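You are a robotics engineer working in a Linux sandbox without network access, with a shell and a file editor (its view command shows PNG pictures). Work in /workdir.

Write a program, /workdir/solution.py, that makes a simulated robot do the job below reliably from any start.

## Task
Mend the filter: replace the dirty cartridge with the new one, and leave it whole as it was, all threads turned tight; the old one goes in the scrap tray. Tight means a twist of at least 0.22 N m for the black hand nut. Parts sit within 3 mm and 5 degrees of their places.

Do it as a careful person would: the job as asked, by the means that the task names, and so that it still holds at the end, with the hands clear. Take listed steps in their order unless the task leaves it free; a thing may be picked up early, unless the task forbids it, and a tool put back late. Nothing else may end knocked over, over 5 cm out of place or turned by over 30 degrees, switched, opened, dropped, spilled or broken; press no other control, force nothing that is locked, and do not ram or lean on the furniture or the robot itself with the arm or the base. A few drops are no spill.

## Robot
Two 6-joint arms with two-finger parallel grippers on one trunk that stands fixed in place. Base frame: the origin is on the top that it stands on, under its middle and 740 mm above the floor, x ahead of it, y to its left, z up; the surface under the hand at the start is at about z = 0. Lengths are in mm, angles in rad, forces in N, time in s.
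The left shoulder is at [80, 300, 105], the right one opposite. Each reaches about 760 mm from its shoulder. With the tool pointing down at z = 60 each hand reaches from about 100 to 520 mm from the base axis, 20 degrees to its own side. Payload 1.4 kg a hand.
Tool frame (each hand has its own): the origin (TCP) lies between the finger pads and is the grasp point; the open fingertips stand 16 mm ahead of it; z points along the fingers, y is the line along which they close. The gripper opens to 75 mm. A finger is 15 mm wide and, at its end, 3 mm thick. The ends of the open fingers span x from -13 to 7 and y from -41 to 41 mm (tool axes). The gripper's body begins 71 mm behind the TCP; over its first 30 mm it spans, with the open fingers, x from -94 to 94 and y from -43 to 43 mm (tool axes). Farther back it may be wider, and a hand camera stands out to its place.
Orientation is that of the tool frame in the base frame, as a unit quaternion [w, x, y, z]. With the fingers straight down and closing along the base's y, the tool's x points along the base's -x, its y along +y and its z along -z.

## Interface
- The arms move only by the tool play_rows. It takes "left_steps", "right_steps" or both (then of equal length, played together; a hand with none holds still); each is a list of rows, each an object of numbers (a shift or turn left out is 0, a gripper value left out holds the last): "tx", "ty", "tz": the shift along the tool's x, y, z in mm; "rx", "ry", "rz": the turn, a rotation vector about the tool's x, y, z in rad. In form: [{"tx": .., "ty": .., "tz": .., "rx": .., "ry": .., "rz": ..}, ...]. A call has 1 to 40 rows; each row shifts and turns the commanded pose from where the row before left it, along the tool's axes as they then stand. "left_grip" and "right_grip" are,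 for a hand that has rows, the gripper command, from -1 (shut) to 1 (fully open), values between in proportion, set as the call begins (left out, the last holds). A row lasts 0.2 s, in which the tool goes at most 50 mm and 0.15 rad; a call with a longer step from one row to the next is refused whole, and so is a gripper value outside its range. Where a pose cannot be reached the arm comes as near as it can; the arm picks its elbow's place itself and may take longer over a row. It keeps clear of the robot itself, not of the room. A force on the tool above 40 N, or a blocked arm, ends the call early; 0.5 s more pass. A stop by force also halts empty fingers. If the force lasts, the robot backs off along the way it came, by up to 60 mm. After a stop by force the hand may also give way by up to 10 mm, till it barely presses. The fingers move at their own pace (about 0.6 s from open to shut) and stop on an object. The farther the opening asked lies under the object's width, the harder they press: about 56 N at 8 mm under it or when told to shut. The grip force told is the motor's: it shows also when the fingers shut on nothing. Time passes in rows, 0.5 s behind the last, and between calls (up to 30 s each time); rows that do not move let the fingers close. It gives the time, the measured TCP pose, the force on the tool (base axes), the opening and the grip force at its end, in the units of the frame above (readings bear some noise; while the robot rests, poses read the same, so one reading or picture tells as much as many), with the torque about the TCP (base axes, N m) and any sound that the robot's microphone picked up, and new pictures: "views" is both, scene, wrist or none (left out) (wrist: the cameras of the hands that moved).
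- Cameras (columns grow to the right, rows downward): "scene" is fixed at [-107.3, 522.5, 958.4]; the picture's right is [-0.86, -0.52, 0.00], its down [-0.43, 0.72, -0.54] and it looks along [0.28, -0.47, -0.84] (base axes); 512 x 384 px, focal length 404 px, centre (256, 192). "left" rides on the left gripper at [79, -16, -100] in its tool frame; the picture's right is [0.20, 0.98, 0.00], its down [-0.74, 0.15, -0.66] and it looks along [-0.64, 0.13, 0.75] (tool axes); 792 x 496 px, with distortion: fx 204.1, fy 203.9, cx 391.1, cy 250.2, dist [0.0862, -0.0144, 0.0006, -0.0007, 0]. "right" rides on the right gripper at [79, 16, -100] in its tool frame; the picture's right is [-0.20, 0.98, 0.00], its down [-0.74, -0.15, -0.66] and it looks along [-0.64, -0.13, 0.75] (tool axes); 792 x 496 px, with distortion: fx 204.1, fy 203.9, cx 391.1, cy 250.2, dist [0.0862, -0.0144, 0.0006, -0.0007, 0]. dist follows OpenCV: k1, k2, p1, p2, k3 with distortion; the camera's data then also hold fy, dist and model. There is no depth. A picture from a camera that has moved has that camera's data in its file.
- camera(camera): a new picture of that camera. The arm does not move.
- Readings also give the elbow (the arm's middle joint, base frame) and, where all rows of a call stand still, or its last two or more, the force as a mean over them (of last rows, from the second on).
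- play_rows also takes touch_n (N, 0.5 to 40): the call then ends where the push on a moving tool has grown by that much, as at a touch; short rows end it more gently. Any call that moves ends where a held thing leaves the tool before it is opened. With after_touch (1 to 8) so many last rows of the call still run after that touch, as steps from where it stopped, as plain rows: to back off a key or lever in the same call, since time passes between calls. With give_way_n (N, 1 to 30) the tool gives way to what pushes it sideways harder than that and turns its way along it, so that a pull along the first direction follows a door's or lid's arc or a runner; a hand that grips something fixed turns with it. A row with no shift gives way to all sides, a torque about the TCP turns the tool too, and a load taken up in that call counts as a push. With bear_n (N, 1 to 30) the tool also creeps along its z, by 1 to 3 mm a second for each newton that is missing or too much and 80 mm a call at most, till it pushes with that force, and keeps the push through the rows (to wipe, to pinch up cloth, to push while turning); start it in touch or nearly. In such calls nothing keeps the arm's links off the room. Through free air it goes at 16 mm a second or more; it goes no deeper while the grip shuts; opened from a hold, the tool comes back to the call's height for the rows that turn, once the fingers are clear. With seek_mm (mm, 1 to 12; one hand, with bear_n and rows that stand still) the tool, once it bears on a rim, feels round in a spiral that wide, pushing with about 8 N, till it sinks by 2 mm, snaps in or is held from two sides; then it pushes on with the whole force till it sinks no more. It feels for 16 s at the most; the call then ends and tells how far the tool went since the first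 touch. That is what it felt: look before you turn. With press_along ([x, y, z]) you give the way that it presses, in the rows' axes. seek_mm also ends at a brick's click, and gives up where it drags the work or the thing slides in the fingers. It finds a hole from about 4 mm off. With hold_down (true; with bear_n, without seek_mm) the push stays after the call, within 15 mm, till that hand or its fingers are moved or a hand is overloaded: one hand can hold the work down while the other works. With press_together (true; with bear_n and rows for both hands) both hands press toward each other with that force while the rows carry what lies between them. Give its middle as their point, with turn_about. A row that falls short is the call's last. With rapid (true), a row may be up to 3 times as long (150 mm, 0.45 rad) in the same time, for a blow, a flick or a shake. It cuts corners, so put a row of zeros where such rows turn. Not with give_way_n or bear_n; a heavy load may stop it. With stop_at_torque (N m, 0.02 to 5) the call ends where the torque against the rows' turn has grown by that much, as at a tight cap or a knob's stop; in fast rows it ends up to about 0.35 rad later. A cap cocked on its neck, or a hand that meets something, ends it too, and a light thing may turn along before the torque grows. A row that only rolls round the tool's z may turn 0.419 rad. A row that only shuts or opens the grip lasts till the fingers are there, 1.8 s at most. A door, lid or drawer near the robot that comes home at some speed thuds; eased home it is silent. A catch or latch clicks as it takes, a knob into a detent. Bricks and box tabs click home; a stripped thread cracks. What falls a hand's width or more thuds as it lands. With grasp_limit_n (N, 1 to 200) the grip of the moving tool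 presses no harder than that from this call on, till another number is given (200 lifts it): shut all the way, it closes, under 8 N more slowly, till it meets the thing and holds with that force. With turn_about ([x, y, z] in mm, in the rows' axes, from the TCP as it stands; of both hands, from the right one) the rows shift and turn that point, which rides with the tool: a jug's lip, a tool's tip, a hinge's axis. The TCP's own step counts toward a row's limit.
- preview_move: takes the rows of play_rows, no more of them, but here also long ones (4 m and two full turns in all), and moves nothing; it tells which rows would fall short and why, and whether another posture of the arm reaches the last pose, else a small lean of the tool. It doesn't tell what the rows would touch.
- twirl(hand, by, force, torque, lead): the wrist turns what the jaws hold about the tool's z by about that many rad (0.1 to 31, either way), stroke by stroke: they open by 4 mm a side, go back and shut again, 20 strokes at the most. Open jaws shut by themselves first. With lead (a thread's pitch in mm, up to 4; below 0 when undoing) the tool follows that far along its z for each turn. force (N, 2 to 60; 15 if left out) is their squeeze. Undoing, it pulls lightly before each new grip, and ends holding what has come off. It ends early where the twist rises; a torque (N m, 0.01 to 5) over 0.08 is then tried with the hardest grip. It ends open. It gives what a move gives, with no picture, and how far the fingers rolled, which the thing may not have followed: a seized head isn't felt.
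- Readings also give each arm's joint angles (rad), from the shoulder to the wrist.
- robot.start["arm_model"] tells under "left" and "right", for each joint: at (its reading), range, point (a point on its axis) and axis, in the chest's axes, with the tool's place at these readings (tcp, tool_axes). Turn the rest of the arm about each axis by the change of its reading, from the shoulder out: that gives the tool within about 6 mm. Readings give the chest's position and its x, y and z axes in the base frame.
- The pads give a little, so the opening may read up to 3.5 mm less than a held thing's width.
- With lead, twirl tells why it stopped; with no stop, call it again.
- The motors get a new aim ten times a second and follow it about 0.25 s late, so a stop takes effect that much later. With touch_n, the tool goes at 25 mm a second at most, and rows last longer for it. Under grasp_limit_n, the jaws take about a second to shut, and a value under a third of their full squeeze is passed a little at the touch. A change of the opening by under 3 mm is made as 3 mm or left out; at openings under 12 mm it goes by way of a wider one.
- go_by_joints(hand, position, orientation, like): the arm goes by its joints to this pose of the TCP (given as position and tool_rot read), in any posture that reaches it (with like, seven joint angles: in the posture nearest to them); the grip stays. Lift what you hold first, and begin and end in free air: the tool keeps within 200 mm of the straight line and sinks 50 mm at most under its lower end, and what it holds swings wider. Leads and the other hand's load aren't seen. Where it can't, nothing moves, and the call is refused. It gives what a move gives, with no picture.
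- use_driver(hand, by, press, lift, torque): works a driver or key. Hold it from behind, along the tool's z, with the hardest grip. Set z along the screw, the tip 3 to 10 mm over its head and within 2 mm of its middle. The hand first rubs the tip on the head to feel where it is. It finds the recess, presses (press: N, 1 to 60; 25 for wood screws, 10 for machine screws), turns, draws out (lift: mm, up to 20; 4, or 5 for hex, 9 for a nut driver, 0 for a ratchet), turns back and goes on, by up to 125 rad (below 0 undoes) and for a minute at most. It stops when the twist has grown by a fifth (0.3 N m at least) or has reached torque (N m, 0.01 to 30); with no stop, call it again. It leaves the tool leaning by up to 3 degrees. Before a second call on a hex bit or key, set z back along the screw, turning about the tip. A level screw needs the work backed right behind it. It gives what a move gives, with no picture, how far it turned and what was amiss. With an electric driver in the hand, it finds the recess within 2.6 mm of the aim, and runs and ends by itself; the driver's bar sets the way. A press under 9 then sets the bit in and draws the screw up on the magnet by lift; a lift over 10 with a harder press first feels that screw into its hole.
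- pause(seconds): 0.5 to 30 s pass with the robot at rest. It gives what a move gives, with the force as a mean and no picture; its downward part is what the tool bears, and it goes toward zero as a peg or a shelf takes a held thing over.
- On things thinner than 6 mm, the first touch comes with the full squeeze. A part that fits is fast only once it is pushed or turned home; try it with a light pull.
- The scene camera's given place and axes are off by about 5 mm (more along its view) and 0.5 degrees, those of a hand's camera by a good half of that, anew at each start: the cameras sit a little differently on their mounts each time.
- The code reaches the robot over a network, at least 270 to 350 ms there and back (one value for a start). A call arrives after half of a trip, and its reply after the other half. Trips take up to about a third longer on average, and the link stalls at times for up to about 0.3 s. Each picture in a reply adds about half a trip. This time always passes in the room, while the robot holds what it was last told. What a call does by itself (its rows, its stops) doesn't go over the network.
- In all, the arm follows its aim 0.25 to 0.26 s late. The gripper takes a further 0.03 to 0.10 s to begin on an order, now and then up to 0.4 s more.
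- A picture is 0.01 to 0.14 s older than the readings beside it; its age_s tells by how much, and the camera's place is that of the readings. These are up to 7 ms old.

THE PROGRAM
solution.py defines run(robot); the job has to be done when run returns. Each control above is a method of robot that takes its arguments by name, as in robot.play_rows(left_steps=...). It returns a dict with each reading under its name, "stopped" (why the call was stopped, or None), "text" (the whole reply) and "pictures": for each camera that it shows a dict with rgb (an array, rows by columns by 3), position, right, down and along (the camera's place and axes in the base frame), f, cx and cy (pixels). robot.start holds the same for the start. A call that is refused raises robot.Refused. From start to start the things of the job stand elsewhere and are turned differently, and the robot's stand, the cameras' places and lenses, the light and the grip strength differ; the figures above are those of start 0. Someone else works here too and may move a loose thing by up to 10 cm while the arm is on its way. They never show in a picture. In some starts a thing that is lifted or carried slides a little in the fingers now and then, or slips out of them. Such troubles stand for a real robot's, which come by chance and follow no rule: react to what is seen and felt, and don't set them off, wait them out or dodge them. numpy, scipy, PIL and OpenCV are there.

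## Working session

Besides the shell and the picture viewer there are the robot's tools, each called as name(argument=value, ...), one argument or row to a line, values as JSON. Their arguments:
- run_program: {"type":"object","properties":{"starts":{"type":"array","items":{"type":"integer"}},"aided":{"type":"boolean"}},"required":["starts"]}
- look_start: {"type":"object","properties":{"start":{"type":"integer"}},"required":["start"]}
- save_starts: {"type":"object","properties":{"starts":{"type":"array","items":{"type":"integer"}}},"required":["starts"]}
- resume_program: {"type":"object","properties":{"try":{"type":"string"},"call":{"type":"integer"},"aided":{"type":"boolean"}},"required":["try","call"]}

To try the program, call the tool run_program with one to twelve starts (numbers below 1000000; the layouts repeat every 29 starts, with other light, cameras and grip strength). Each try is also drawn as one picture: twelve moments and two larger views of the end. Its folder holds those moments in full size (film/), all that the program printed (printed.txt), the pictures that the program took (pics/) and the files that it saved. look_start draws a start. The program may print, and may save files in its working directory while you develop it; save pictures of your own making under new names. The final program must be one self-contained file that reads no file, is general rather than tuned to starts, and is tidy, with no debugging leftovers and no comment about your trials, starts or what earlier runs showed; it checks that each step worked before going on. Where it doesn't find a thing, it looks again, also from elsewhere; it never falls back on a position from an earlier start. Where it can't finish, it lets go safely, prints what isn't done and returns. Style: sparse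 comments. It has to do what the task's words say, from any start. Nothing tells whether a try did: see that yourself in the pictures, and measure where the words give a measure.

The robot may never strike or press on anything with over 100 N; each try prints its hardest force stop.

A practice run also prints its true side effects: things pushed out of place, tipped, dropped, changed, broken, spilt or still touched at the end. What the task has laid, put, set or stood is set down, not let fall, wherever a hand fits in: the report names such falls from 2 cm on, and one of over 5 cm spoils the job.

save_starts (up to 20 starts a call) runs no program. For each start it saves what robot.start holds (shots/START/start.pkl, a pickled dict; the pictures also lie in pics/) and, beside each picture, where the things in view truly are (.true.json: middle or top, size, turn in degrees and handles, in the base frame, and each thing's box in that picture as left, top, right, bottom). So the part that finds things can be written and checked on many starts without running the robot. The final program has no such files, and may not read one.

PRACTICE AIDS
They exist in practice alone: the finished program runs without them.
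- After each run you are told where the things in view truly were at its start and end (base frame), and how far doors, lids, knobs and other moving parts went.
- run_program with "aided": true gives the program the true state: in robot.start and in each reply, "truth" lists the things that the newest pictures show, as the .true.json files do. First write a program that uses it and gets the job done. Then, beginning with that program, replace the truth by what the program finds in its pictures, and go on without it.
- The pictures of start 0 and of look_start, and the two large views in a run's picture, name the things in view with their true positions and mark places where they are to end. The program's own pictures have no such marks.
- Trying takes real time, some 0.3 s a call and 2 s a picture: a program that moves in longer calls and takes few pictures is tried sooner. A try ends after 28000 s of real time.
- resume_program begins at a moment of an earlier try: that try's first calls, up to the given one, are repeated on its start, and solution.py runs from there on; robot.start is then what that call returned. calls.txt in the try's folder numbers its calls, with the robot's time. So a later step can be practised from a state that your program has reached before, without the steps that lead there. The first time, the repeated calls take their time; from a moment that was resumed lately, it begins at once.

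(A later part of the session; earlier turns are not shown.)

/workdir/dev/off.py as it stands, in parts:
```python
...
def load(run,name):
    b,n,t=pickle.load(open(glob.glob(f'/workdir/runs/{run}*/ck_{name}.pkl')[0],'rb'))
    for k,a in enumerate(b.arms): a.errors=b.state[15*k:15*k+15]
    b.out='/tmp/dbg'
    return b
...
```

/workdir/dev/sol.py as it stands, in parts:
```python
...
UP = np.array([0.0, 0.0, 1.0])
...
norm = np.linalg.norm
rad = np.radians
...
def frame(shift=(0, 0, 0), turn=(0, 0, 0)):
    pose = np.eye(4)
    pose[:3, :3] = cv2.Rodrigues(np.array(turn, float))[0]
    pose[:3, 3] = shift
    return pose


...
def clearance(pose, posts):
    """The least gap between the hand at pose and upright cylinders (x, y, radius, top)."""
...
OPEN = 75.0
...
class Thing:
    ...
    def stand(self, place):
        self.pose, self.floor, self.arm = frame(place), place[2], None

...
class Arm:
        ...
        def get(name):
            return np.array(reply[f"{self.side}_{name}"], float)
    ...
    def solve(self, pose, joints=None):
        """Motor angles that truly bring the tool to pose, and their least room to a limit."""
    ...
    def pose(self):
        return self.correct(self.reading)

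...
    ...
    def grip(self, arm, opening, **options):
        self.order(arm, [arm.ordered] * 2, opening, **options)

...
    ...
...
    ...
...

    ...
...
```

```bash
GRID = np.stack(np.meshgrid(np.arange(-100, 600, CELL), np.arange(-750, 750, CELL), 0.0, indexing="ij"), -1)[:, :, 0]


# ---------------------------------------------------------------- arms

class Arm:
    JOINTS = [0, 1, 3, 4, 5, 6]

    def __init__(self, start, side):
        model = start["arm_model"][side]
        chest = frame(start["chest position"], turn_of(np.array(start["chest axes"]).T))
        self.side = side
        self.zero, self.limits = np.array(model["at"])[self.JOINTS], np.array(model["range"])[self.JOINTS]
        self.points = apply(chest, np.array(model["point"])[self.JOINTS])
        self.axes = np.array(model["axis"])[self.JOINTS] @ chest[:3, :3].T
        self.axes /= norm(self.axes, axis=1)[:, None]
        self.tool = chest @ frame(model["tcp"], turn_of(np.array(model["tool_axes"]).T))
        self.foot = self.points[0] * FLAT
        self.outward = np.sign(self.foot[1])
        self.read(start)
        self.ordered = self.reading
        self.held = None
        self.mount = inv(self.reading) @ View(start["pictures"][side]).pose
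        # six joint offsets, the shift and turn of the camera on its mount, and a shift of the whole arm
        self.errors = np.zeros(15)
        spread = np.diag(np.r_[rad([0.6, 0.6, 0.6, 4.5, 3.0, 3.0]), [2.7] * 3, rad([0.25] * 3), [3.0] * 3])
        spread[12:, :6] = -self.slopes(self.chain(self.joints))[:3] @ spread[:6, :6]
        self.doubt = spread @ spread.T

    def read(self, reply):
        def get(name):
            return np.array(reply[f"{self.side}_{name}"], float)
        self.reading = frame(get("position"), Rotation.from_quat(np.roll(get("tool_rot"), -1)).as_rotvec())
        self.joints = get("joint angles")[self.JOINTS]
        self.force, self.moment = get("contact_force"), get("moment")
        self.opening = float(get("gripper_width"))

    def chain(self, joints):
        links = [np.eye(4)]
        for point, axis, angle in zip(self.points, self.axes, joints - self.zero):
            links.append(links[-1] @ frame(point, axis * angle) @ frame(-point))
        return links

    def forward(self, joints):
        return self.chain(joints)[-1] @ self.tool

    def slopes(self, links):
        axes = np.array([link[:3, :3] @ axis for link, axis in zip(links, self.axes)])
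        levers = (links[-1] @ self.tool)[:3, 3] - [apply(link, point) for link, point in zip(links, self.points)]
        return np.vstack([np.cross(axes, levers).T, 200 * axes.T])

    def solve(self, pose, joints=None):
        """Motor angles that truly bring the tool to pose, and their least room to a limit."""
        if joints is None:
            joints = np.array([self.axes[0, 2] * self.bearing(pose[:3, 3]), 0.1, 1.7, 1.1, np.pi / 2, 0])
        for _ in range(30):
            links = self.chain(joints + self.errors[:6])
            tool = frame(self.errors[12:]) @ links[-1] @ self.tool
            miss = np.r_[pose[:3, 3] - tool[:3, 3], 200 * turn_of(pose[:3, :3] @ tool[:3, :3].T)]
            if np.abs(miss).max() < 0.01:
                return joints, np.minimum(joints - self.limits[:, 0], self.limits[:, 1] - joints).min()
            slope = self.slopes(links)
            change = np.linalg.solve(slope.T @ slope + 10 * np.eye(6), slope.T @ miss)
            joints = joints + change * min(1, 0.4 / np.abs(change).max())
        return joints, -1.0

    def room(self, *poses):
        return min(self.solve(pose)[1] for pose in poses)

    def correct(self, pose, errors=None):
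        """Where the tool truly is when the motors put it at pose, in the present posture."""
        errors = self.errors if errors is None else errors
        return frame(errors[12:]) @ self.forward(self.joints + errors[:6]) @ inv(self.forward(self.joints)) @ pose

    @property
    def pose(self):
        return self.correct(self.reading)

    @property
    def goal(self):
        return self.correct(self.ordered)

    def lens_pose(self, errors):
        return frame(errors[6:9]) @ self.mount @ frame(turn=errors[9:12])

    def bearing(self, point):
        return np.arctan2(point[1] - self.foot[1], point[0] - self.foot[0])

    def distance(self, point):
        return np.hypot(point[0] - self.foot[0], point[1] - self.foot[1])

    def post(self, radius, bearing, height, tilt):
        return aim(self.foot + polar(radius, bearing, height), bearing, tilt)

    def midway(self, pose, height):
        """The same bearing and lean as pose, at the reach where the arm gets highest."""
        bearing = self.bearing(pose[:3, 3])
        point = self.foot + polar(280, bearing, height)
        return spin(point, bearing - heading_of(pose)) @ frame(point - pose[:3, 3]) @ pose

    def within_reach(self, pose, fallback):
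        """Pose, or the first on the way from it to fallback that the arm can take."""
        for share in np.linspace(0, 1, 11):
            tried = pose @ frame(*np.split(step(pose, fallback) * share, 2))
            if self.room(tried) > 0.03:
                break
        return tried


class Mover:
    """Moves the arms by true poses."""

    def __init__(self, robot):
        self.robot = robot
        self.arms = [Arm(robot.start, side) for side in ("left", "right")]

    def play(self, arm, poses, **options):
        """Take the tool through poses, one row each. Returns whether it was stopped."""
        joints, orders = arm.joints, []
        for pose in poses:
            joints, room = arm.solve(pose, joints)
            if room < -0.04:
                raise Trouble(f"the {arm.side} arm cannot reach {pose[:3, 3].round()}")
            orders.append(arm.forward(joints))
        return self.order(arm, orders, **options)

    def order(self, arm, orders, grip=None, **options):
        if grip is not None:
            options[arm.side + "_grip"] = float(np.clip(2 * grip / OPEN - 1, -1, 1))
        stopped = False
        for first in range(0, len(orders), 40):
            way = [arm.ordered, *orders[first:first + 40]]
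            steps = [step(a, b) for a, b in zip(way, way[1:])]
            rows = [dict(zip(("tx", "ty", "tz", "rx", "ry", "rz"), map(float, s))) for s in steps]
            stopped = bool(self.call(arm, rows, **options)["stopped"])
            arm.ordered = way[-1]
            if stopped:
                # the order now stands on the rows' line, as far along as the tool got
                line = [a @ frame(*np.split(s * t, 2)) for a, s in zip(way, steps) for t in np.linspace(0, 1, 21)]
                arm.ordered = min(line, key=lambda pose: norm(step(pose, arm.reading) * (1, 1, 1, 200, 200, 200)))
                self.call(arm, [{}] * 2)
                break
        if arm.held and arm.opening < arm.held.grip.width - 8:
            thing, arm.held = arm.held, None
            thing.arm = None
            raise Trouble(f"the {thing.name} left the fingers")
        return stopped

    def call(self, arm, rows, **options):
        try:
            reply = self.robot.play_rows(**{arm.side + "_steps": rows}, **options)
        except self.robot.Refused as refusal:
            raise Trouble(f"a move was refused: {refusal}")
        for each in self.arms:
            each.read(reply)
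            if each.held:
                each.held.pose = each.pose @ each.held.in_hand
        return reply

    def path(self, arm, start, goal, pace):
        """Eased steps from start to goal, swinging round the arm's foot."""
        swing = wrap(arm.bearing(goal[:3, 3]) - arm.bearing(start[:3, 3]))
        near = spin(arm.foot, -swing) @ goal
        shift, turn = near[:3, 3] - start[:3, 3], turn_of(inv(start) @ near)
        length = np.hypot(norm(shift), swing * max(arm.distance(p[:3, 3]) for p in (start, goal)))
        count = int(np.ceil(max(length / pace, (norm(turn) + abs(swing)) / min(0.09, pace / 200), 1e-3)))
        even = np.arange(1, count + 1) / count
        return [spin(arm.foot, swing * t) @ frame(shift * t) @ start @ frame(turn=turn * t)
                for t in even - 0.45 * np.sin(2 * np.pi * even) / (2 * np.pi)]

    def move(self, arm, *goals, pace=25, **options):
        poses = [pose for a, b in zip((arm.goal, *goals), goals) for pose in self.path(arm, a, b, pace)]
        if self.play(arm, poses, **options):
            raise Trouble(f"the {arm.side} arm met something")

    def feel(self, arm, goal, force=7, pace=5):
        """Go toward goal till something is truly in the way. Returns how far short the tool ends."""
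        short = np.inf
        for _ in range(5):
            stopped = self.play(arm, self.path(arm, arm.goal, goal, pace), touch_n=force)
            before, short = short, norm(step(arm.pose, goal)[:3])
            if not stopped or short > before - 1.5:
                break
        return short

    def settle(self, arm, goal, within=1.0, lean=0.5, tries=3):
        """Nudge the tool past its joints' friction and sag till it rests at goal."""
        if norm(step(arm.goal, goal) * (1, 1, 1, 200, 200, 200)) > 2:
            self.move(arm, goal, pace=8)
        for _ in range(tries):
            miss = step(arm.pose, goal)
            if norm(miss[:3]) < within and norm(miss[3:]) < rad(lean):
                break
            ordered = arm.ordered
            self.order(arm, [ordered @ frame(*np.split(np.clip(0.7 * miss, -5, 5), 2))] * 2)
            arm.ordered = ordered

    def grip(self, arm, opening, **options):
        self.order(arm, [arm.ordered] * 2, opening, **options)

    def cruising(self, arm):
        """The tool's height at which it, and what it holds, passes over everything."""
        return CARRY + arm.pose[2, 3] - arm.held.place[2] if arm.held else 200

    def aloft(self, arm, pose):
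        return arm.within_reach(raised(pose, max(0, self.cruising(arm) - pose[2, 3])), pose)

    def travel(self, arm, goal, **options):
        way = [self.aloft(arm, arm.goal), self.aloft(arm, goal), goal]
        if norm(step(*way[:2])[:3]) > 110:
            way[1:1] = [arm.midway(pose, self.cruising(arm)) for pose in way[:2]]
        self.move(arm, *way, pace=18 if arm.held else 28, **options)


# ---------------------------------------------------------------- sight

class Watcher(Mover):
    """Keeps track of the things; every look also refines how far the arm's readings are off."""

    def __init__(self, robot):
        super().__init__(robot)
        self.base = Thing("filter", 0, None, Solid([(62, 0), (64.8, 5), (64.8, 20.9), (61.2, 29.1)], "pale"),
                          Solid([(48, 29.1), (47.5, 38.5)]), Solid([(4, 38.5), (4, ROD_TOP)]))
        self.housing = Thing("housing", 30, Grip(119, 40.6, 45, (30, 35, 40)), Solid([(41.5, 0), (41.5, 92.4)]),
                             Solid([(42, 92.5), (42, 95.4), (38.2, 99.6)], "blue"), Solid([(20.3, 99.6), (20.3, 114)], "blue"),
                             Solid([(4.6, 114), (4.6, 114.01)], "dark"))
        self.nut = Thing("nut", 144, Grip(20, 34.5, 30, (18, 22, 26)), Solid([(10, 0), (10, 4.9)]),
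                         Solid([(17.1, 4.9), (17.1, 17)], "dark"))
        self.new = cartridge("new cartridge", "pale", Solid([(13, 90), (13, 90.01)], "dark"))
        self.old = cartridge("dirty cartridge", "dark")
        self.base.riders = [self.old, self.housing, self.nut]
        self.things = [self.base, self.housing, self.nut, self.new, self.old]
        # both arms' errors and the place of the filter, with their covariance
        self.state = np.zeros(32)
        self.doubt = block_diag(*(arm.doubt for arm in self.arms), np.eye(2))
        self.spout = np.zeros(360)
        self.bare = np.zeros(GRID.shape[:2], bool)
        self.tray = None

    def picture(self, arm):
        view = View(self.call(arm, [{}], views="wrist")["pictures"][arm.side])
        view.hand = view.pose @ inv(arm.mount)
        lens = arm.lens_pose(arm.errors)
        for sign in (-1, 1):
            pixels = view.project(finger(np.r_[FINGER, FINGER_ROOT], sign, arm.opening), lens)
            cv2.fillConvexPoly(view.blocked, cv2.convexHull(pixels.round().astype(np.int32)), 1)
        view.blocked[335:, 200:585] = 1
        view.blocked = cv2.dilate(view.blocked, np.ones((7, 7)))
        view.pose = arm.correct(view.hand) @ lens
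        return view

    def contours(self, view, thing, pose, spacing=3.0, camera=None):
        """(shade, points, outward, along) for each stretch of a thing's outline that should show."""
        camera = view.pose if camera is None else camera
        eye = apply(inv(pose), camera[:3, 3])
        spacing *= max(0.5, norm(eye - UP * thing.height / 2) / view.focal[0])
        solids, found = thing.solids, []
        others = [(inv(other.pose) @ pose, s, 1.5) for other in self.things
                  if other is not thing and other.pose is not None for s in other.solids]
        for solid in solids:
            if not solid.shade:
                continue
            points, outward, along = outline(solid.profile, eye, spacing)
            keep = view.shows(view.project(apply(pose, points), camera))
            for link, rival, margin in [(np.eye(4), s, 0) for s in solids if s is not solid] + others:
                if keep.any():
                    there = apply(link, points[keep])
                    ways = apply(link, eye) - there
                    lost = crosses(there, ways, rival.profile, margin)
                    if rival.shade == solid.shade:
                        lost |= crosses(there, -ways, rival.profile, margin)
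                    keep[keep] = ~lost
            if keep.any():
                found.append((solid.shade, points[keep], outward[keep], along[keep]))
        return found

    def finger_contours(self, arm):
        along = np.diff(FINGER, axis=0)
        steps = [(j, t) for j, n in enumerate((14, 4, 2, 8, 10)) for t in (np.arange(n) + 0.5) / n]
        points = np.array([FINGER[j] + along[j] * t for j, t in steps])
        outward = np.array([((0, -1, 0), (0, -1, 1), (0, 0, 1), (0, 1, 0.2), (0, 1, 0.2))[j] for j, _ in steps])
        along = np.array([along[j] / norm(along[j]) for j, _ in steps])
        return [("finger", finger(points, s, arm.opening) - (0, arm.outward / 2, 0), outward * (1, s, 1), along * (1, s, 1))
                for s in (-1, 1)]

    def search(self, view, thing, centre, radius, tile=36):
        """Where near centre an upright thing's outline fits the picture best: (score, place)."""
        blurred = {shade: cv2.GaussianBlur(image, (0, 0), 1.2) for shade, image in view.shades.items()}
        fine = np.arange(-tile / 2, tile / 2, 3.0)
        shifts = np.array([(x, y, 0) for x in fine for y in fine])
        count = int(np.ceil(radius / tile - 0.5))
        best = (0.0, np.array(centre, float))
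        for i, j in np.ndindex(2 * count + 1, 2 * count + 1):
            offset = np.array([i - count, j - count, 0]) * tile
            if norm(offset) > radius + tile / 2:
                continue
            middle, votes = centre + offset, []
            for shade, points, outward, along in self.contours(view, thing, frame(middle), 5 if view.focal[0] < 300 else 2.5):
                normal = view.across(points + middle, outward, along)[1]
                pixels = view.project(points + middle + shifts[:, None])
                fall = view.sample(blurred[shade], pixels - 2 * normal) - view.sample(blurred[shade], pixels + 2 * normal)
                votes.append(np.tanh(fall / 0.2) * view.shows(pixels))
            if votes:
                scores = np.hstack(votes).sum(1) / (sum(v.shape[1] for v in votes) + 8)
                best = max(best, (scores.max(), middle + shifts[scores.argmax()]), key=lambda b: b[0])
        return best

    def adjust(self, arm, view, thing, spread, reaches=(8, 5, 2.5), blob=None):
        """Fit a thing's outline (or the fingers') in a hand's picture. Returns whether it matched."""
        own = np.arange(15) + 15 * self.arms.index(arm)
        prior = np.r_[self.state, np.zeros(5)]
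        weight = inv(block_diag(self.doubt, np.diag(np.square(spread))))

        def poses(x):
            hand, change = arm.correct(view.hand, x[own]), frame(x[32:35], (*x[35:], 0))
            if thing is None:
                pose = hand
            elif thing.arm:
                pivot = frame(UP * min(thing.grip.level - 8, thing.height - 5))
                pose = hand @ thing.in_hand @ pivot @ change @ inv(pivot)
            else:
                pose = frame((*(x[30:32] if thing is self.base else thing.place[:2]), thing.floor)) @ change
            return hand @ arm.lens_pose(x[own]), pose, hand

        def misses(x):
            camera, pose, _ = poses(x)
            return ((view.project(points, inv(pose) @ camera) - targets) * normals).sum(1)

        x = prior.copy()
        for reach in reaches:
            camera, pose, _ = poses(x)
            parts = []
            for shade, *contour in self.contours(view, thing, pose, camera=camera) if thing else self.finger_contours(arm):
                pixels, normal = view.across(*contour, inv(pose) @ camera)
                if reach:
                    pixels, found = view.edges(shade, pixels, normal, reach)
                else:
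                    pixels, found = blob[(normal @ blob.T).argmax(1)], np.full(len(pixels), shade == "blue")
                parts.append((contour[0][found], pixels[found], normal[found], found))
            if sum(len(part[0]) for part in parts) < 15:
                self.debug(view, thing, np.zeros((1, 2)), np.zeros(1), 0, 0, pose)  # dbg
                return False
            points, targets, normals, found = (np.concatenate(column) for column in zip(*parts))
            noise = max(0.3, (reach or 8) / 8) * np.sqrt(max(1, len(points) / 20))
            for _ in range(4):
                miss, slope = misses(x), np.zeros((len(points), 37))
                for k in np.r_[own, 30:37]:
                    slope[:, k] = (misses(x + 1e-4 * np.eye(37)[k]) - miss) / 1e-4
                trust = 1 / (1 + (miss / max(0.5, (reach or 8) / 4, np.median(np.abs(miss)))) ** 2) / noise ** 2
                certainty = weight + slope.T @ (slope * trust[:, None])
                x = x - np.linalg.solve(certainty, weight @ (x - prior) + slope.T @ (trust * miss))
        self.debug(view, thing, targets, misses(x), (np.abs(misses(x)) < 0.9).sum() / len(found), (x - prior) @ weight @ (x - prior), poses(x)[1])  # dbg
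        if (np.abs(misses(x)) < 0.9).sum() < 0.55 * len(found) or (x - prior) @ weight @ (x - prior) > 60:
            return False
        view.pose, pose, hand = poses(x)
        self.state, self.doubt = x[:32], inv(certainty)[:32, :32]
        arm.errors = self.state[own]
        if thing:
            thing.pose = pose
            if thing.arm:
                thing.in_hand = inv(hand) @ pose
        return True

    def suppose(self, thing, place):
        thing.stand(place)
        if thing is self.base:
            self.state[30:] = place[:2]
            self.doubt = block_diag(self.doubt[:30, :30], 12 ** 2 * np.eye(2))
            self.spout *= 0.1

    def lock_on(self, arm, view):
        """First sight of the filter, when the arm may still be centimetres off: start from its blue cap."""
        count, labels, stats, middles = cv2.connectedComponentsWithStats((view.shades["blue"] > 0.22).astype(np.uint8))
        offs = norm(middles - view.project(self.base.place + UP * 125), axis=1)
        for k in sorted((k for k in range(1, count) if stats[k, 4] > 400 and offs[k] < 160), key=lambda k: offs[k]):
            blob = cv2.convexHull(np.argwhere(labels == k)[:, ::-1].astype(np.float32))[:, 0]
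            if self.adjust(arm, view, self.base, FIXED, (0, 0, 0, 5, 14, 9, 5, 2.5, 2.5), blob):
                return True
        return False

    def pick_out(self, arm, view, thing, centre, radius):
        """Search a picture for a thing that stands within radius of centre."""
        score, place = self.search(view, thing, centre, radius)
        print("search", thing.name, round(score, 2), place.round())  # dbg
        if score < 0.45:
            return False
        before = thing.pose, thing.floor, self.state.copy(), self.doubt
        self.suppose(thing, place)
        if self.adjust(arm, view, thing, FIXED if thing is self.base else LOOSE):
            return True
        thing.pose, thing.floor, self.state, self.doubt = before
        return False

    def sight(self, arm, thing, view=None):
        """Look at a standing thing, and follow it if it has been moved."""
        view = view or self.picture(arm)
        spread = FIXED if thing is self.base else LOOSE
        seen = self.adjust(arm, view, thing, spread) or self.adjust(arm, view, thing, spread, (16, 10, 5, 2.5))
        seen = seen or self.pick_out(arm, view, thing, thing.place * FLAT + UP * thing.floor, 130)
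        if seen and thing is self.base:
            self.spout += view.spout_votes(thing.place)
        return seen

    def check_hold(self, arm):
        """See how the held thing now lies in the fingers."""
        view = self.picture(arm)
        if not (self.adjust(arm, view, arm.held, HELD, (6, 4, 2.5)) or self.adjust(arm, view, arm.held, SLID, (20, 12, 7, 4, 2.5))):
            raise Trouble(f"the {arm.held.name} is not seen in the fingers")
        return view

    def level_on_rod(self, arm, thing, guess):
        """The height of the foot of a part on the filter's rod, or None if it isn't seen there."""
        riders, view = self.base.riders, self.picture(arm)
        self.base.riders = [rider for rider in riders if rider is not thing]
        thing.stand(self.base.place * FLAT + UP * guess)
        self.sight(arm, self.base, view)
        thing.stand(self.base.place * FLAT + UP * guess)
        level = thing.place[2] - self.base.place[2] if self.adjust(arm, view, thing, ON_ROD) else None
        self.base.riders, thing.pose = riders, None
        return level

    def see_tray(self, view):
        count, labels = cv2.connectedComponents(cv2.dilate(view.plan(view.red, 15).astype(np.uint8), np.ones((3, 3))))
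        for k in range(1, count):
            middle, sides, _ = cv2.minAreaRect(GRID[labels == k][:, :2].astype(np.float32))
            if 125 < min(sides) < 190 and 155 < max(sides) < 220:
                print("tray", np.round(middle), np.round(sides))  # dbg
                self.tray = np.array([*middle, 4.0])
                return True
        return False

    def posts(self, apart=()):
        """What stands in a hand's way, as (x, y, radius, top)."""
        posts = [(0, 0, 55, 1000)] + [(*arm.foot[:2], 55, 170) for arm in self.arms]
        for thing in self.things:
            if thing not in apart and thing.pose is not None and not thing.arm:
                posts += [(*thing.place[:2], max(r for r, _ in s.profile), thing.floor + s.profile[-1][1]) for s in thing.solids]
        votes = gaussian_filter1d(self.spout, 2, mode="wrap")
        for angle in rad(np.flatnonzero(votes >= 0.75 * votes.max())):
            posts += [(*(self.base.place + polar(radius, angle))[:2], 14, 130) for radius in (112, 137, 160)]
        if self.tray is not None:
            posts.append((*self.tray[:2], 105, 30))
        return np.array(posts, float)


# ---------------------------------------------------------------- the job

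class Job(Watcher):
    def __init__(self, robot):
        super().__init__(robot)
        self.busy = None
        self.steps = [(self.nut, self.put_aside, "take off the nut"),
                      (self.housing, self.put_aside, "take off the housing"),
                      (self.old, self.put_in_tray, "put the dirty cartridge in the tray"),
                      (self.new, self.put_on_base, "fit the new cartridge"),
                      (self.housing, self.put_on_base, "put the housing back"),
                      (self.nut, self.screw_on, "tighten the nut")]

    def mend(self):
        self.survey()
        while self.steps:
            self.mark()  # dbg
            self.transfer(*self.steps[0][:2])
            del self.steps[0]

    def transfer(self, thing, put):
        for tries_left in range(5, -1, -1):
            try:
                if not thing.arm:
                    self.take(thing, put)
                return put(thing.arm, thing)
            except Trouble as trouble:
                print(f"Setback with the {thing.name}: {trouble}")
                if not tries_left:
                    raise
                self.recover(thing)

    def recover(self, thing):
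        arm = self.busy
        if not arm.held:
            self.grip(arm, OPEN)
        self.move(arm, self.aloft(arm, arm.goal), pace=8)
        if not thing.arm and thing not in self.base.riders:
            self.find(thing)

    def use(self, arm):
        if self.busy not in (None, arm):
            self.park(self.busy)
        self.busy = arm

    def park(self, arm):
        self.travel(arm, arm.post(220, 0.55 * arm.outward, 215, rad(25)))

    def withdraw(self):
        """Set down whatever is still held and take the hands clear."""
        for arm in self.arms:
            for ending in (self.put_aside, self.put_straight_down):
                try:
                    if arm.held:
                        ending(arm, arm.held)
                except Trouble as trouble:
                    print(f"Setback in letting go: {trouble}")
        if self.busy:
            self.grip(self.busy, OPEN)
            self.park(self.busy)

    # ------------------------------------------------------------ finding things

    def survey(self):
        for arm in self.arms:
            self.move(arm, frame((-40, 0, 30)) @ arm.goal, arm.post(190, 0, 230, rad(25)), grip=OPEN)
        score, place = self.search(View(self.robot.start["pictures"]["scene"]), self.base, np.array([230.0, 0, 0]), 220)
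        self.suppose(self.base, place)
        for arm in sorted(self.arms, key=lambda arm: -arm.distance(place)):
            self.use(arm)
            self.calibrate(arm)
            for bearing in (0, 0.9 * arm.outward):
                self.travel(arm, arm.post(175, bearing, 200, rad(17)))
                view = self.picture(arm)
                self.bare |= view.plan(view.wood)
                self.see_tray(view)
                if self.new.pose is None:
                    self.pick_out(arm, view, self.new, arm.foot + polar(200, bearing), 210)
        if self.new.pose is None:
            self.find(self.new)

    def viewpoint(self, arm, place, back, height, turn, tilt):
        heading = arm.bearing(place) + turn
        pose = aim(place * FLAT + polar(-back, heading, height), heading, rad(tilt))
        return arm.within_reach(pose, arm.post(270, arm.bearing(place), height, rad(30)))

    def calibrate(self, arm):
        """Learn the arm's errors from its fingers and from the filter, seen from several sides."""
        for back, turn in ((70, 0), (120, 0), (90, 0.4), (90, -0.4)):
            self.move(arm, self.viewpoint(arm, self.base.place, back, 250, turn, 27))
            view = self.picture(arm)
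            self.adjust(arm, view, None, FIXED, (10, 5, 2.5))
            if self.lock_on(arm, view) or self.pick_out(arm, view, self.base, self.base.place * FLAT, 220):
                break
        else:
            raise Trouble("the filter was not found")
        for viewpoint in ((20, 210, 0.9, 25), (20, 210, -0.9, 25), (40, 200, 0, 40), (10, 200, 0, 20)):
            self.move(arm, self.viewpoint(arm, self.base.place, *viewpoint))
            view = self.picture(arm)
            self.adjust(arm, view, None, FIXED, (5, 2.5))
            if self.sight(arm, self.base, view):
                self.bare |= view.plan(view.wood)

    def lookouts(self, near):
        """Pictures of the table from many sides, the likeliest first: (arm, view, middle of what it shows)."""
        posts = [(arm, radius, bearing) for arm in self.arms for radius in (175, 270) for bearing in (-1.1, -0.4, 0.4, 1.1)]
        for arm, radius, bearing in sorted(posts, key=lambda p: norm(p[0].foot + polar(p[1] + 20, p[2]) - near * FLAT)):
            self.use(arm)
            self.travel(arm, arm.post(radius, bearing, 200, rad(20)))
            yield arm, self.picture(arm), arm.foot + polar(radius + 20, bearing)

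    def find(self, thing):
        near, thing.pose = self.base.place if thing.pose is None else thing.place, None
        for arm, view, middle in self.lookouts(near):
            if self.pick_out(arm, view, thing, middle, 210):
                return
        raise Trouble(f"the {thing.name} was not found")

    # ------------------------------------------------------------ choosing how to stand

    def stance(self, arm, thing, place, tilt):
        """The best heading for holding a thing at place, by room in the joints and round the hand: (merit, heading)."""
        on_rod = norm((place - self.base.place)[:2]) < 20
        posts = self.posts([thing, self.base] if on_rod else [thing])
        sweep = (-1, 0, 1) if on_rod and thing is self.nut else (0,)
        lift = (CARRY if on_rod else 125) - place[2]
        options = []
        for turn in 0.3 * np.arange(-4, 5):
            poses = [thing.grasp(place, arm.bearing(place) + turn + s, tilt) for s in sweep]
            room = arm.room(*poses, *(raised(pose, lift) for pose in poses), arm.midway(poses[0], CARRY + thing.grip.level))
            gap = min(clearance(pose, posts) for pose in poses)
            merit = min(gap, 30) + 5 * min(gap - 10, 0) + 100 * min(room, 0.15) + 3000 * min(room - 0.03, 0) - 6 * abs(turn)
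            options.append((merit, arm.bearing(place) + turn))
        return max(options)

    def vacant_spot(self, arm, thing, tilt):
        """Bare table within the arm's easy reach, well away from everything else."""
        bare = cv2.morphologyEx(self.bare.astype(np.uint8), cv2.MORPH_CLOSE, np.ones((3, 3)))
        space = cv2.distanceTransform(bare, cv2.DIST_L2, 5) * CELL
        posts = self.posts([thing])
        spots = []
        for radius, bearing in np.ndindex(5, 31):
            spot = arm.foot + polar(210 + 25 * radius, 0.1 * bearing - 1.5)
            gaps = norm(posts[:, :2] - spot[:2], axis=1) - posts[:, 2] + 40 * (posts[:, 3] < 40)
            free = space[tuple(((spot - GRID[0, 0])[:2] / CELL).astype(int))]
            swing = abs(wrap(arm.bearing(spot) - arm.bearing(self.base.place)))
            spots.append((2 * min(free, thing.radius + 50) + min(gaps.min(), 130) - 8 * swing - 2 * abs(radius - 2), spot))
        for _, spot in sorted(spots, key=lambda s: -s[0])[:12]:
            merit, heading = self.stance(arm, thing, spot, tilt)
            print("spot", spot.round(), _, merit)  # dbg
            if merit > 20:
                return spot, heading
        raise Trouble("there is no free spot on the table")

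    # ------------------------------------------------------------ taking

    def place_of(self, thing):
        return self.base.place + UP * thing.seat if thing in self.base.riders else thing.place

    def take(self, thing, put):
        mounted = thing in self.base.riders
        if put == self.put_in_tray and self.tray is None:
            if not any(self.see_tray(view) for _, view, _ in self.lookouts(self.base.place)):
                raise Trouble("the tray was not found")
        ends = [] if put == self.put_aside else [self.tray if put == self.put_in_tray else self.base.place + UP * thing.seat]
        arm = min(self.arms, key=lambda arm: max(arm.distance(place) for place in (self.place_of(thing), *ends)))
        self.use(arm)
        self.doubt[30:, 30:] += np.eye(2)
        for _ in range(4):
            place = self.place_of(thing)
            tilt = max(rad(thing.grip.tilts), key=lambda t: min(self.stance(arm, thing, p, t)[0] for p in (place, *ends)) - 10 * t)
            merit, heading = self.stance(arm, thing, place, tilt)
            print("take", thing.name, arm.side, place.round(), "tilt", np.degrees(tilt).round(), "turn", round(heading - arm.bearing(place), 2), "merit", round(merit), "spout", gaussian_filter1d(self.spout, 2, mode="wrap").argmax())  # dbg
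            if self.approach(arm, thing, heading, tilt):
                break
        else:
            raise Trouble("it does not stay in one place")
        if mounted and thing is self.nut:
            self.unscrew(arm, heading, tilt)
        else:
            self.squeeze(arm, thing)
            self.hold(arm, thing, self.place_of(thing))
        self.move(arm, raised(arm.goal, 20), pace=5)
        self.check_hold(arm)
        if mounted:
            self.settle(arm, thing.carried(self.base.place + UP * thing.place[2], heading_of(arm.pose)), tries=1)
            self.move(arm, thing.carried(self.base.place + UP * CARRY, heading_of(arm.pose)), pace=9)

    def approach(self, arm, thing, heading, tilt):
        """Bring the open fingers round a thing, looking on the way. False if it turns out to stand elsewhere."""
        planned = self.place_of(thing).copy()
        top = self.aloft(arm, thing.grasp(planned, heading, tilt))[2, 3] - planned[2] - thing.grip.level
        for lift in (top, 40, 0) if top > 70 else (top, 0):
            goal = raised(thing.grasp(self.place_of(thing), heading, tilt), lift)
            if lift == top:
                self.travel(arm, goal, grip=OPEN)
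            elif lift:
                self.move(arm, goal, pace=18)
            elif self.feel(arm, raised(goal, 3), 10) > 6:
                raise Trouble("the fingers met something on the way down")
            else:
                self.settle(arm, goal, tries=1)
            if not self.sight(arm, self.base if thing in self.base.riders else thing):
                raise Trouble("it is not seen where it stood")
            if norm((self.place_of(thing) - goal[:3, 3])[:2]) > (25 if lift else 12):
                return False
        self.settle(arm, thing.grasp(self.place_of(thing), heading, tilt))
        return True

    def squeeze(self, arm, thing, force=None):
        self.grip(arm, 0, grasp_limit_n=force or thing.grip.force)
        if abs(arm.opening - thing.grip.width) > 3:
            self.grip(arm, 0)
        if abs(arm.opening - thing.grip.width) > 4:
            raise Trouble(f"the fingers closed to {arm.opening:.0f} mm")

    def hold(self, arm, thing, place):
        thing.in_hand = inv(arm.pose) @ frame(place)
        thing.in_hand[1, 3] -= apply(thing.in_hand, UP * thing.grip.level)[1]
        thing.arm, arm.held, thing.pose = arm, thing, frame(place)
        if thing in self.base.riders:
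            self.base.riders.remove(thing)

    # ------------------------------------------------------------ setting down

    def lean(self, thing):
        return np.arccos(-thing.in_hand[2, 2])

    def release(self, arm, thing, place):
        arm.held = None
        thing.stand(place)
        self.grip(arm, OPEN)
        self.move(arm, arm.within_reach(raised(arm.goal, 45), arm.goal), pace=10)

    def set_down(self, arm, thing, spot, heading):
        for height in (30, 20):
            if self.feel(arm, thing.carried(spot + UP * height, heading), 10) > 8:
                raise Trouble("something is in its way")
            if height == 30:
                self.check_hold(arm)
        self.feel(arm, thing.carried(spot - UP * 7, heading), 5, 3)
        if thing.place[2] > spot[2] + 6:
            raise Trouble("something is under it")
        self.release(arm, thing, thing.place * FLAT + UP * spot[2])
        if not self.sight(arm, thing):
            raise Trouble("it does not stand where it was put")

    def put_aside(self, arm, thing):
        spot, heading = self.vacant_spot(arm, thing, self.lean(thing))
        self.travel(arm, thing.carried(spot + UP * 60, heading))
        self.set_down(arm, thing, spot, heading)

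    def put_straight_down(self, arm, thing):
        self.feel(arm, raised(arm.goal, -thing.place[2] - 7), 5)
        self.release(arm, thing, thing.place * FLAT)

    def put_in_tray(self, arm, thing):
        for _ in range(3):
            planned, heading = self.tray, self.stance(arm, thing, self.tray, self.lean(thing))[1]
            self.travel(arm, thing.carried(planned + UP * 100, heading))
            if not self.see_tray(self.check_hold(arm)):
                self.travel(arm, thing.carried(arm.foot + polar(170, arm.bearing(planned), 125), arm.bearing(planned)))
                if not self.see_tray(self.check_hold(arm)):
                    raise Trouble("the tray is not seen")
            elif norm(self.tray - planned) < 30:
                self.move(arm, thing.carried(self.tray + UP * 50, heading), pace=12)
                return self.set_down(arm, thing, self.tray, heading)
        raise Trouble("the tray does not stay in one place")

    def line_up(self, arm, thing, heading, levels):
        """Lower a held part over the rod by stages, looking and correcting at each."""
        def over(level):
            return thing.carried(self.base.place + UP * level, heading)

        self.doubt[30:, 30:] += np.eye(2)
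        for level in levels:
            if level == CARRY:
                self.travel(arm, over(level))
            elif self.feel(arm, over(level), 8) > 4 and thing.place[2] > self.base.place[2] + level + 3:
                raise Trouble("it caught on the way down")
            for _ in range(3):
                if not self.sight(arm, self.base, self.check_hold(arm)):
                    raise Trouble("the filter is not seen")
                off = norm(step(arm.pose, over(level)) * (1, 1, 1, 200, 200, 200))
                self.settle(arm, over(level), 1.0, 0.4)
                if off < 8:
                    break
        return over

    def put_on_base(self, arm, thing):
        heading = self.stance(arm, thing, self.base.place + UP * thing.seat, self.lean(thing))[1]
        levels = (CARRY, 68, 43) if thing is self.housing else (CARRY, 55)
        for _ in range(4):
            over = self.line_up(arm, thing, heading, levels)
            self.feel(arm, over(thing.seat - 5), 6, 2)
            if thing.place[2] < self.base.place[2] + thing.seat + 4:
                break
            levels = levels[-1:]
        else:
            raise Trouble("it does not go home")
        self.release(arm, thing, thing.place)
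        self.base.riders.append(thing)
        thing.pose = None
        level = self.level_on_rod(arm, thing, thing.seat + 1)
        if level is None or level > thing.seat + 3.5:
            raise Trouble("it does not sit on its seat")

    # ------------------------------------------------------------ the nut

    def on_thread(self, heading, tilt):
        return self.nut.grasp(self.base.place + UP * self.nut.seat, heading, tilt)

    def stroke(self, arm, tilt, end, rate, lead=PITCH, pull=0, **options):
        """Turn the hand about the rod to the heading end, following the thread. Returns whether it was stopped."""
        start = end + wrap(heading_of(arm.goal) - end)
        angles = np.linspace(start, end, int(abs(end - start) / rate) + 2)[1:]
        poses = [raised(self.on_thread(a, tilt), (a - start) * lead / (2 * np.pi)) for a in angles]
        stopped = self.play(arm, poses + [raised(poses[-1], pull)] * (3 if pull else 0), **options)
        self.nut.seat += wrap(heading_of(arm.pose) - start) * lead / (2 * np.pi)
        return stopped

    def regrip(self, arm, tilt, heading, look, force=None):
        """Let go of the nut, swing back and take it again. Returns the moment that the free hand reads."""
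        self.grip(arm, 47)
        self.stroke(arm, tilt, heading, 0.13, lead=0)
        if look:
            level = self.level_on_rod(arm, self.nut, self.nut.seat)
            print("nut level", self.nut.seat, level)  # dbg
            if level is not None:
                self.nut.seat += np.clip(level - self.nut.seat, -1.5, 1.5) / 2
        self.settle(arm, self.on_thread(heading, tilt), 1.5, 1, 1)
        self.squeeze(arm, self.nut, force)

    def comes_away(self, arm):
        """After a light pull: whether the nut went up with the hand."""
        return arm.pose[2, 3] - self.on_thread(0, 0)[2, 3] > 3

    def unscrew(self, arm, heading, tilt):
        for count in range(45):
            self.regrip(arm, tilt, heading - 1, look=count % 5 == 4, force=None if count else 45)
            if self.stroke(arm, tilt, heading + 1, 0.12, pull=4.5):
                raise Trouble("it does not turn")
            if self.comes_away(arm):
                self.hold(arm, self.nut, self.base.place + UP * (arm.pose[2, 3] - self.base.place[2] - self.nut.grip.level))
                self.nut.seat = ROD_TOP
                return
        raise Trouble("it does not come off")

    def start_thread(self, arm, heading):
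        """Set the held nut on the rod's end and turn it till the thread holds it."""
        nut, levels = self.nut, (CARRY, ROD_TOP + 5)
        for _ in range(5):
            over = self.line_up(arm, nut, heading + 1, levels)
            self.feel(arm, over(ROD_TOP - 3), 4, 1)
            level = ROD_TOP - 2
            turns = [spin(self.base.place, -a) @ over(level - a * PITCH / (2 * np.pi)) for a in np.linspace(0, 2, 21)]
            self.play(arm, turns)
            low = nut.place[2]
            self.play(arm, [raised(turns[-1], low - self.base.place[2] - level + 5)] * 3)
            print("thread", low, nut.place[2] - low)  # dbg
            if nut.place[2] < low + 2.6:
                self.play(arm, [raised(turns[-1], 1.5)] * 2)
                arm.held = nut.arm = nut.pose = None
                nut.seat = ROD_TOP - 0.5
                self.base.riders.append(nut)
                return
            self.move(arm, raised(arm.goal, 3), pace=3)
            levels = levels[-1:]
        raise Trouble("its thread does not catch")

    def screw_on(self, arm, nut):
        tilt = np.clip(self.lean(nut), *rad([15, 28]))
        heading = self.stance(arm, nut, self.base.place + UP * nut.seat, tilt)[1]
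        self.start_thread(arm, heading)
        home = self.housing.seat + self.housing.height
        for count in range(45):
            self.regrip(arm, tilt, heading + 1, look=count % 5 == 0)
            stopped = self.stroke(arm, tilt, heading - 1, 0.1, stop_at_torque=0.15)
            if (stopped or nut.seat < home - 0.5) and self.tighten(arm, tilt, heading):
                break
        else:
            raise Trouble("it does not get tight")
        self.grip(arm, OPEN)
        self.move(arm, raised(arm.goal, 25), pace=10)
        level = self.level_on_rod(arm, nut, home)
        print("final level", level)  # dbg
        if level is None or level > home + 2.5:
            raise Trouble("it is not down on the housing")

    def tighten(self, arm, tilt, heading):
        """Turn on by small steps till the twist is there. False if the nut still runs."""
        self.grip(arm, 47)
        self.stroke(arm, tilt, heading + 0.8, 0.13, lead=0)
        self.stroke(arm, tilt, heading + 0.5, 0.1, lead=0)
        friction = np.clip(arm.moment[2], 0.02, 0.15)
        self.squeeze(arm, self.nut, 45)
        twists = [0]
        for angle in heading + np.arange(0.45, -0.8, -0.05):
            self.play(arm, [self.on_thread(angle, tilt)] * 3)
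            twists.append(arm.moment[2] - friction)
            if min(twists[-2:]) > TWIST:
                print(f"The nut is tight at about {twists[-1]:.2f} N m")
                return True
            if len(twists) > 8 and max(twists[-3:]) < 0.12:
                break
        return False


def run(robot):
    job = Job(robot)
    try:
        job.mend()
    except Trouble as trouble:
        print(f"Gave up, as {trouble}. Not done: {', '.join(name for *_, name in job.steps)}.")
    else:
        print("The filter is mended.")
    try:
        job.withdraw()
    except Trouble as trouble:
        print(f"The hands may not be clear, as {trouble}.")
E
cat > wrap.py <<'E'
import numpy as np, cv2, os, pickle, glob, time, traceback, sys
import sol
from sol import *
from harness import Rec,getlog,End,unpack
TN={'filter':'clear filter housing','housing':'clear filter housing','nut':'black hand nut','new cartridge':'cartridge','dirty cartridge':'dirty cartridge'}
Base=sol.Job
class Job(Base):
    out='dbg'
    def call(s,arm,rows,**a):
        r=super().call(arm,rows,**a)
        if 'views' not in a:
            P=arm.pose; o={k.replace(arm.side+'_',''):round(v,2) for k,v in a.items()}
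            print(s.robot.n,'t%.0f'%r['time'],arm.side[0],len(rows),o or '','p',P[:3,3].round(1),'h%.2f'%wrap(heading_of(P)-arm.bearing(P[:3,3])),'F',arm.force,'M',arm.moment,'w',arm.opening,r[arm.side+'_grip_force'],(r['stopped'] or '')[:110],*[l for l in r['text'].split('\n') if not l.startswith(('left','right','time','chest','stopped in'))])
        return r
    def debug(s,view,thing,targets,miss,match,surprise,pose):
        name=thing.name if thing else 'fingers'
        t=s.robot.truths.get(TN.get(name))
        print(s.robot.n,'  see',name,'n',len(miss),'match %.2f med %.2f surprise %.0f'%(match,np.median(abs(miss)),surprise),'at',pose[:3,3].round(1),'tilt',np.degrees(pose[:2,2]).round(1),*(['truth',t['centre'],t['foot_top_z'][0],t['tilt']] if t and thing else []),'FAIL' if match<.55 or surprise>60 else '')
        os.makedirs(s.out,exist_ok=True)
        c=np.clip((targets.min(0)+targets.max(0))/2,(130,130),(662,366)).astype(int)-130
        im=view.picture['rgb'][c[1]:c[1]+260,c[0]:c[0]+260]
        im=cv2.resize((255*(im/255.)**.7).astype(np.uint8),None,fx=2,fy=2,interpolation=cv2.INTER_CUBIC)
        for u,m in zip(targets,miss): cv2.circle(im,tuple(((u-c+.5)*2).astype(int).tolist()),1,(0,255,0) if abs(m)<.9 else (255,0,0),-1)
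        im=np.ascontiguousarray(im[::-1,::-1]); cv2.putText(im,'%d %s %.2f'%(s.robot.n,name,match),(5,20),0,.7,(255,0,255),2)
        cv2.imwrite('%s/%03d_%s.jpg'%(s.out,s.robot.n,name.replace(' ','_')),im[...,::-1])
    def mark(s):
        print('==== STEP',s.steps[0][2],'call',s.robot.n)
        if s.robot.robot is None: return
        r=s.robot; s.robot=None
        pickle.dump((s,r.n,r.truths),open(f'ck_{6-len(s.steps)}.pkl','wb')); s.robot=r
sol.Job=Job
def run(robot):
    sol.run(Rec(robot))
def resume(robot,run,k):
    s,n,t=pickle.load(open(glob.glob(f'/workdir/runs/{run}*/ck_{k}.pkl')[0],'rb'))
    s.robot=Rec(robot); s.robot.n=n; s.robot.truths=t; s.survey=lambda:None
    del s.survey; Job.survey=lambda s:None
    sol.Job=lambda r:s
    sol.run(robot)
if __name__=='__main__':
    Job.out='/tmp/dbg'
    try: sol.run(Rec(None,getlog(sys.argv[1])))
    except End: print('END OF LOG')
E
cat > ../solution.py <<'E'
import sys; sys.path.insert(0,'/workdir/dev')
from wrap import run
E
python -c "import sol"; python -m pyflakes sol.py 2>&1 | head
```

```text
python3.13: No module named pyflakes
```

```bash
cd /workdir/dev; cat > mock.py <<'E'
import sys,json,pickle,glob,time,io,contextlib
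import sol
from sol import *
np.set_printoptions(precision=2,suppress=True,linewidth=170)
class R:
    Refused=KeyError
class M(sol.Job):
    def mark(s): pass
    def debug(s,*a): pass
    def setup(s,T):
        s.T=T; s.rows=0; s.calls=0; s.pics=0; s.minroom=9; s.mingap=(99,); s.turned=0
    def call(s,arm,rows,**o):
        s.calls+=1; s.rows+=len(rows); P=arm.ordered
        for r in rows:
            v=np.array([r.get(k,0) for k in ("tx","ty","tz","rx","ry","rz")],float)
            assert norm(v[:3])<=50 and norm(v[3:])<=.15,v
            P=P@frame(v[:3],v[3:]); arm.joints,room=arm.solve(P,arm.joints); s.minroom=min(s.minroom,room)
            g=clearance(P,s.posts([t for t in s.things if t.pose is not None and norm((t.place-P[:3,3])[:2])<30]))
            s.mingap=min(s.mingap,(round(g),s.steps[0][2] if s.steps else 'end',tuple(P[:3,3].round())))
        arm.reading=P
        g=o.get(arm.side+'_grip')
        if g is not None: arm.opening=s.steps[0][0].grip.width if g==-1 else (g+1)*OPEN/2
        if arm.held: arm.held.pose=arm.pose@arm.held.in_hand
        arm.moment=np.array([0,0,.5 if arm.opening<40 else 0])
        return dict(stopped=None)
    def picture(s,arm):
        s.pics+=1
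        class V:
            wood=None
            def plan(v,m):
                b=(GRID[...,0]>-60)&(GRID[...,1]>-600)
                l=s.T['leaflet']; a=rad(l['yaw']); d=GRID[...,:2]-l['centre'][:2]
                b&=~((abs(d@[np.cos(a),np.sin(a)])<210)&(d@[-np.sin(a),np.cos(a)]>-97))
                b&=(abs(GRID[...,:2]-s.T['scrap tray']['centre'][:2])>(70,85)).any(-1)
                return b
        return V()
    def adjust(s,*a): return True
    def lock_on(s,*a):
        s.base.stand(np.array([*s.T['black hand nut']['centre'][:2],0.])); s.spout[int(s.T['water filter base']['yaw']+146)%360]=1; return True
    def search(s,*a): return 1,np.array([*s.T['black hand nut']['centre'][:2],0.])
    def pick_out(s,arm,view,thing,*a):
        thing.stand(np.array([*s.T['cartridge']['centre'][:2],0.])); return True
    def sight(s,*a): return True
    def see_tray(s,v): s.tray=np.array([*s.T['scrap tray']['centre'][:2],4.]); return True
    def level_on_rod(s,arm,t,g): s.pics+=1; return g
    def comes_away(s,arm): return s.nut.seat>152
    def start_thread(s,arm,h):
        try: sol.Job.start_thread(s,arm,h)
        except Trouble as e:
            if 'catch' not in str(e): raise
        n=s.nut; arm.held=n.arm=n.pose=None; n.seat=151.5; s.base.riders.append(n)
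for k in map(int,sys.argv[1:]):
    st=pickle.load(open(f'/workdir/shots/{k}/start.pkl','rb'))
    T={t['name']:t for t in json.load(open(glob.glob(f'/workdir/shots/{k}/pics/*scene*.true.json')[0]))['things']}
    if 'scrap tray' not in T: continue
    r=R(); r.start=st; m=M(r); m.setup(T); t0=time.time()
    f=io.StringIO()
    with contextlib.redirect_stdout(f):
        try: m.mend(); m.withdraw()
        except Trouble as e: print('GAVE UP',e)
    print('##',k,'calls',m.calls,'rows',m.rows,'pics',m.pics,'room %.2f'%m.minroom,'gap',m.mingap[0],m.mingap[1],np.array(m.mingap[2]),'%.0fs'%(time.time()-t0))
    for l in f.getvalue().split('\n'):
        if l.startswith(('take','Set','GAVE','spot')): print('   ',l)
E
python mock.py 0 4 21 2>&1 | tail -50
```

```text
Traceback (most recent call last):
  File "/workdir/dev/mock.py", line 59, in <module>
    try: m.mend(); m.withdraw()
         ~~~~~~^^
  File "/workdir/dev/sol.py", line 721, in mend
    self.survey()
    ~~~~~~~~~~~^^
  File "/workdir/dev/sol.py", line 772, in survey
    self.move(arm, frame((-40, 0, 30)) @ arm.goal, arm.post(190, 0, 230, rad(25)), grip=OPEN)
    ~~~~~~~~~^^^^^^^^^^^^^^^^^^^^^^^^^^^^^^^^^^^^^^^^^^^^^^^^^^^^^^^^^^^^^^^^^^^^^^^^^^^^^^^^
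  File "/workdir/dev/sol.py", line 434, in move
    if self.play(arm, poses, **options):
       ~~~~~~~~~^^^^^^^^^^^^^^^^^^^^^^^
  File "/workdir/dev/sol.py", line 386, in play
    return self.order(arm, orders, **options)
           ~~~~~~~~~~^^^^^^^^^^^^^^^^^^^^^^^^
  File "/workdir/dev/sol.py", line 396, in order
    stopped = bool(self.call(arm, rows, **options)["stopped"])
                   ~~~~~~~~~^^^^^^^^^^^^^^^^^^^^^^
  File "/workdir/dev/mock.py", line 18, in call
    g=clearance(P,s.posts([t for t in s.things if t.pose is not None and norm((t.place-P[:3,3])[:2])<30]))
                  ~~~~~~~^^^^^^^^^^^^^^^^^^^^^^^^^^^^^^^^^^^^^^^^^^^^^^^^^^^^^^^^^^^^^^^^^^^^^^^^^^^^^^^^
  File "/workdir/dev/sol.py", line 701, in posts
    posts += [(*(self.base.place + polar(radius, angle))[:2], 14, 130) for radius in (112, 137, 160)]
                 ^^^^^^^^^^^^^^^
  File "/workdir/dev/sol.py", line 163, in place
    return self.pose[:3, 3]
           ~~~~~~~~~^^^^^^^
TypeError: 'NoneType' object is not subscriptable
```

```bash
cd /workdir/dev; sed -i 's/        s.T=T; s.rows=0;/        s.base.stand(np.array([900,0,0.])); s.T=T; s.rows=0;/' mock.py; python mock.py 0 4 21 2>&1 | tail -50
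```

```text
## 0 calls 302 rows 3249 pics 47 room 0.07 gap -11 take off the nut [175. -61. 215.] 7s
    take nut right [197. -86. 144.] tilt 22.0 turn 0.0 merit 41 spout 62
    spot [ 288. -425.    0.] 252.1891956410376 45.0
    take housing right [197. -86.  30.] tilt 35.0 turn 0.0 merit 45 spout 62
    spot [ 187. -498.    0.] 295.9891956410376 42.300964327590066
    take dirty cartridge left [197. -86.  30.] tilt 30.0 turn 0.0 merit 45 spout 62
    take new cartridge right [ 295. -248.    0.] tilt 25.0 turn 0.0 merit 45 spout 62
    take housing right [ 187. -498.    0.] tilt 35.0 turn -0.3 merit 42 spout 62
    take nut right [ 288. -425.    0.] tilt 22.0 turn 0.0 merit 45 spout 62
## 4 calls 300 rows 3250 pics 47 room 0.03 gap -21 fit the new cartridge [ 149. -225.   72.] 7s
    take nut left [202.   8. 144.] tilt 18.0 turn 0.0 merit 22 spout 99
    spot [322. 189.   0.] 256.4557973046307 43.2
    take housing left [202.   8.  30.] tilt 35.0 turn 0.0 merit 45 spout 99
    spot [104. 556.   0.] 293.85579730463076 45.0
    take dirty cartridge left [202.   8.  30.] tilt 25.0 turn 0.3 merit 40 spout 99
    take new cartridge right [ 150. -221.    0.] tilt 30.0 turn 0.6 merit -311 spout 99
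    take housing left [104. 556.   0.] tilt 35.0 turn 0.0 merit 45 spout 99
    take nut left [322. 189.   0.] tilt 18.0 turn -0.3 merit 43 spout 99
## 21 calls 301 rows 3310 pics 47 room 0.02 gap -42 take off the nut [151.  25. 210.] 7s
    take nut left [170.  32. 144.] tilt 26.0 turn -0.3 merit 4 spout 16
    spot [200. 519.   0.] 246.74947334699584 45.0
    take housing left [170.  32.  30.] tilt 35.0 turn 0.0 merit 45 spout 16
    spot [ 78. 559.   0.] 292.54947334699585 45.0
    take dirty cartridge left [170.  32.  30.] tilt 25.0 turn 0.0 merit 45 spout 16
    take new cartridge right [ 138. -184.    0.] tilt 35.0 turn 0.6 merit -134 spout 16
    take housing left [ 78. 559.   0.] tilt 35.0 turn 0.0 merit 45 spout 16
    take nut left [200. 519.   0.] tilt 26.0 turn 0.0 merit 45 spout 16
```

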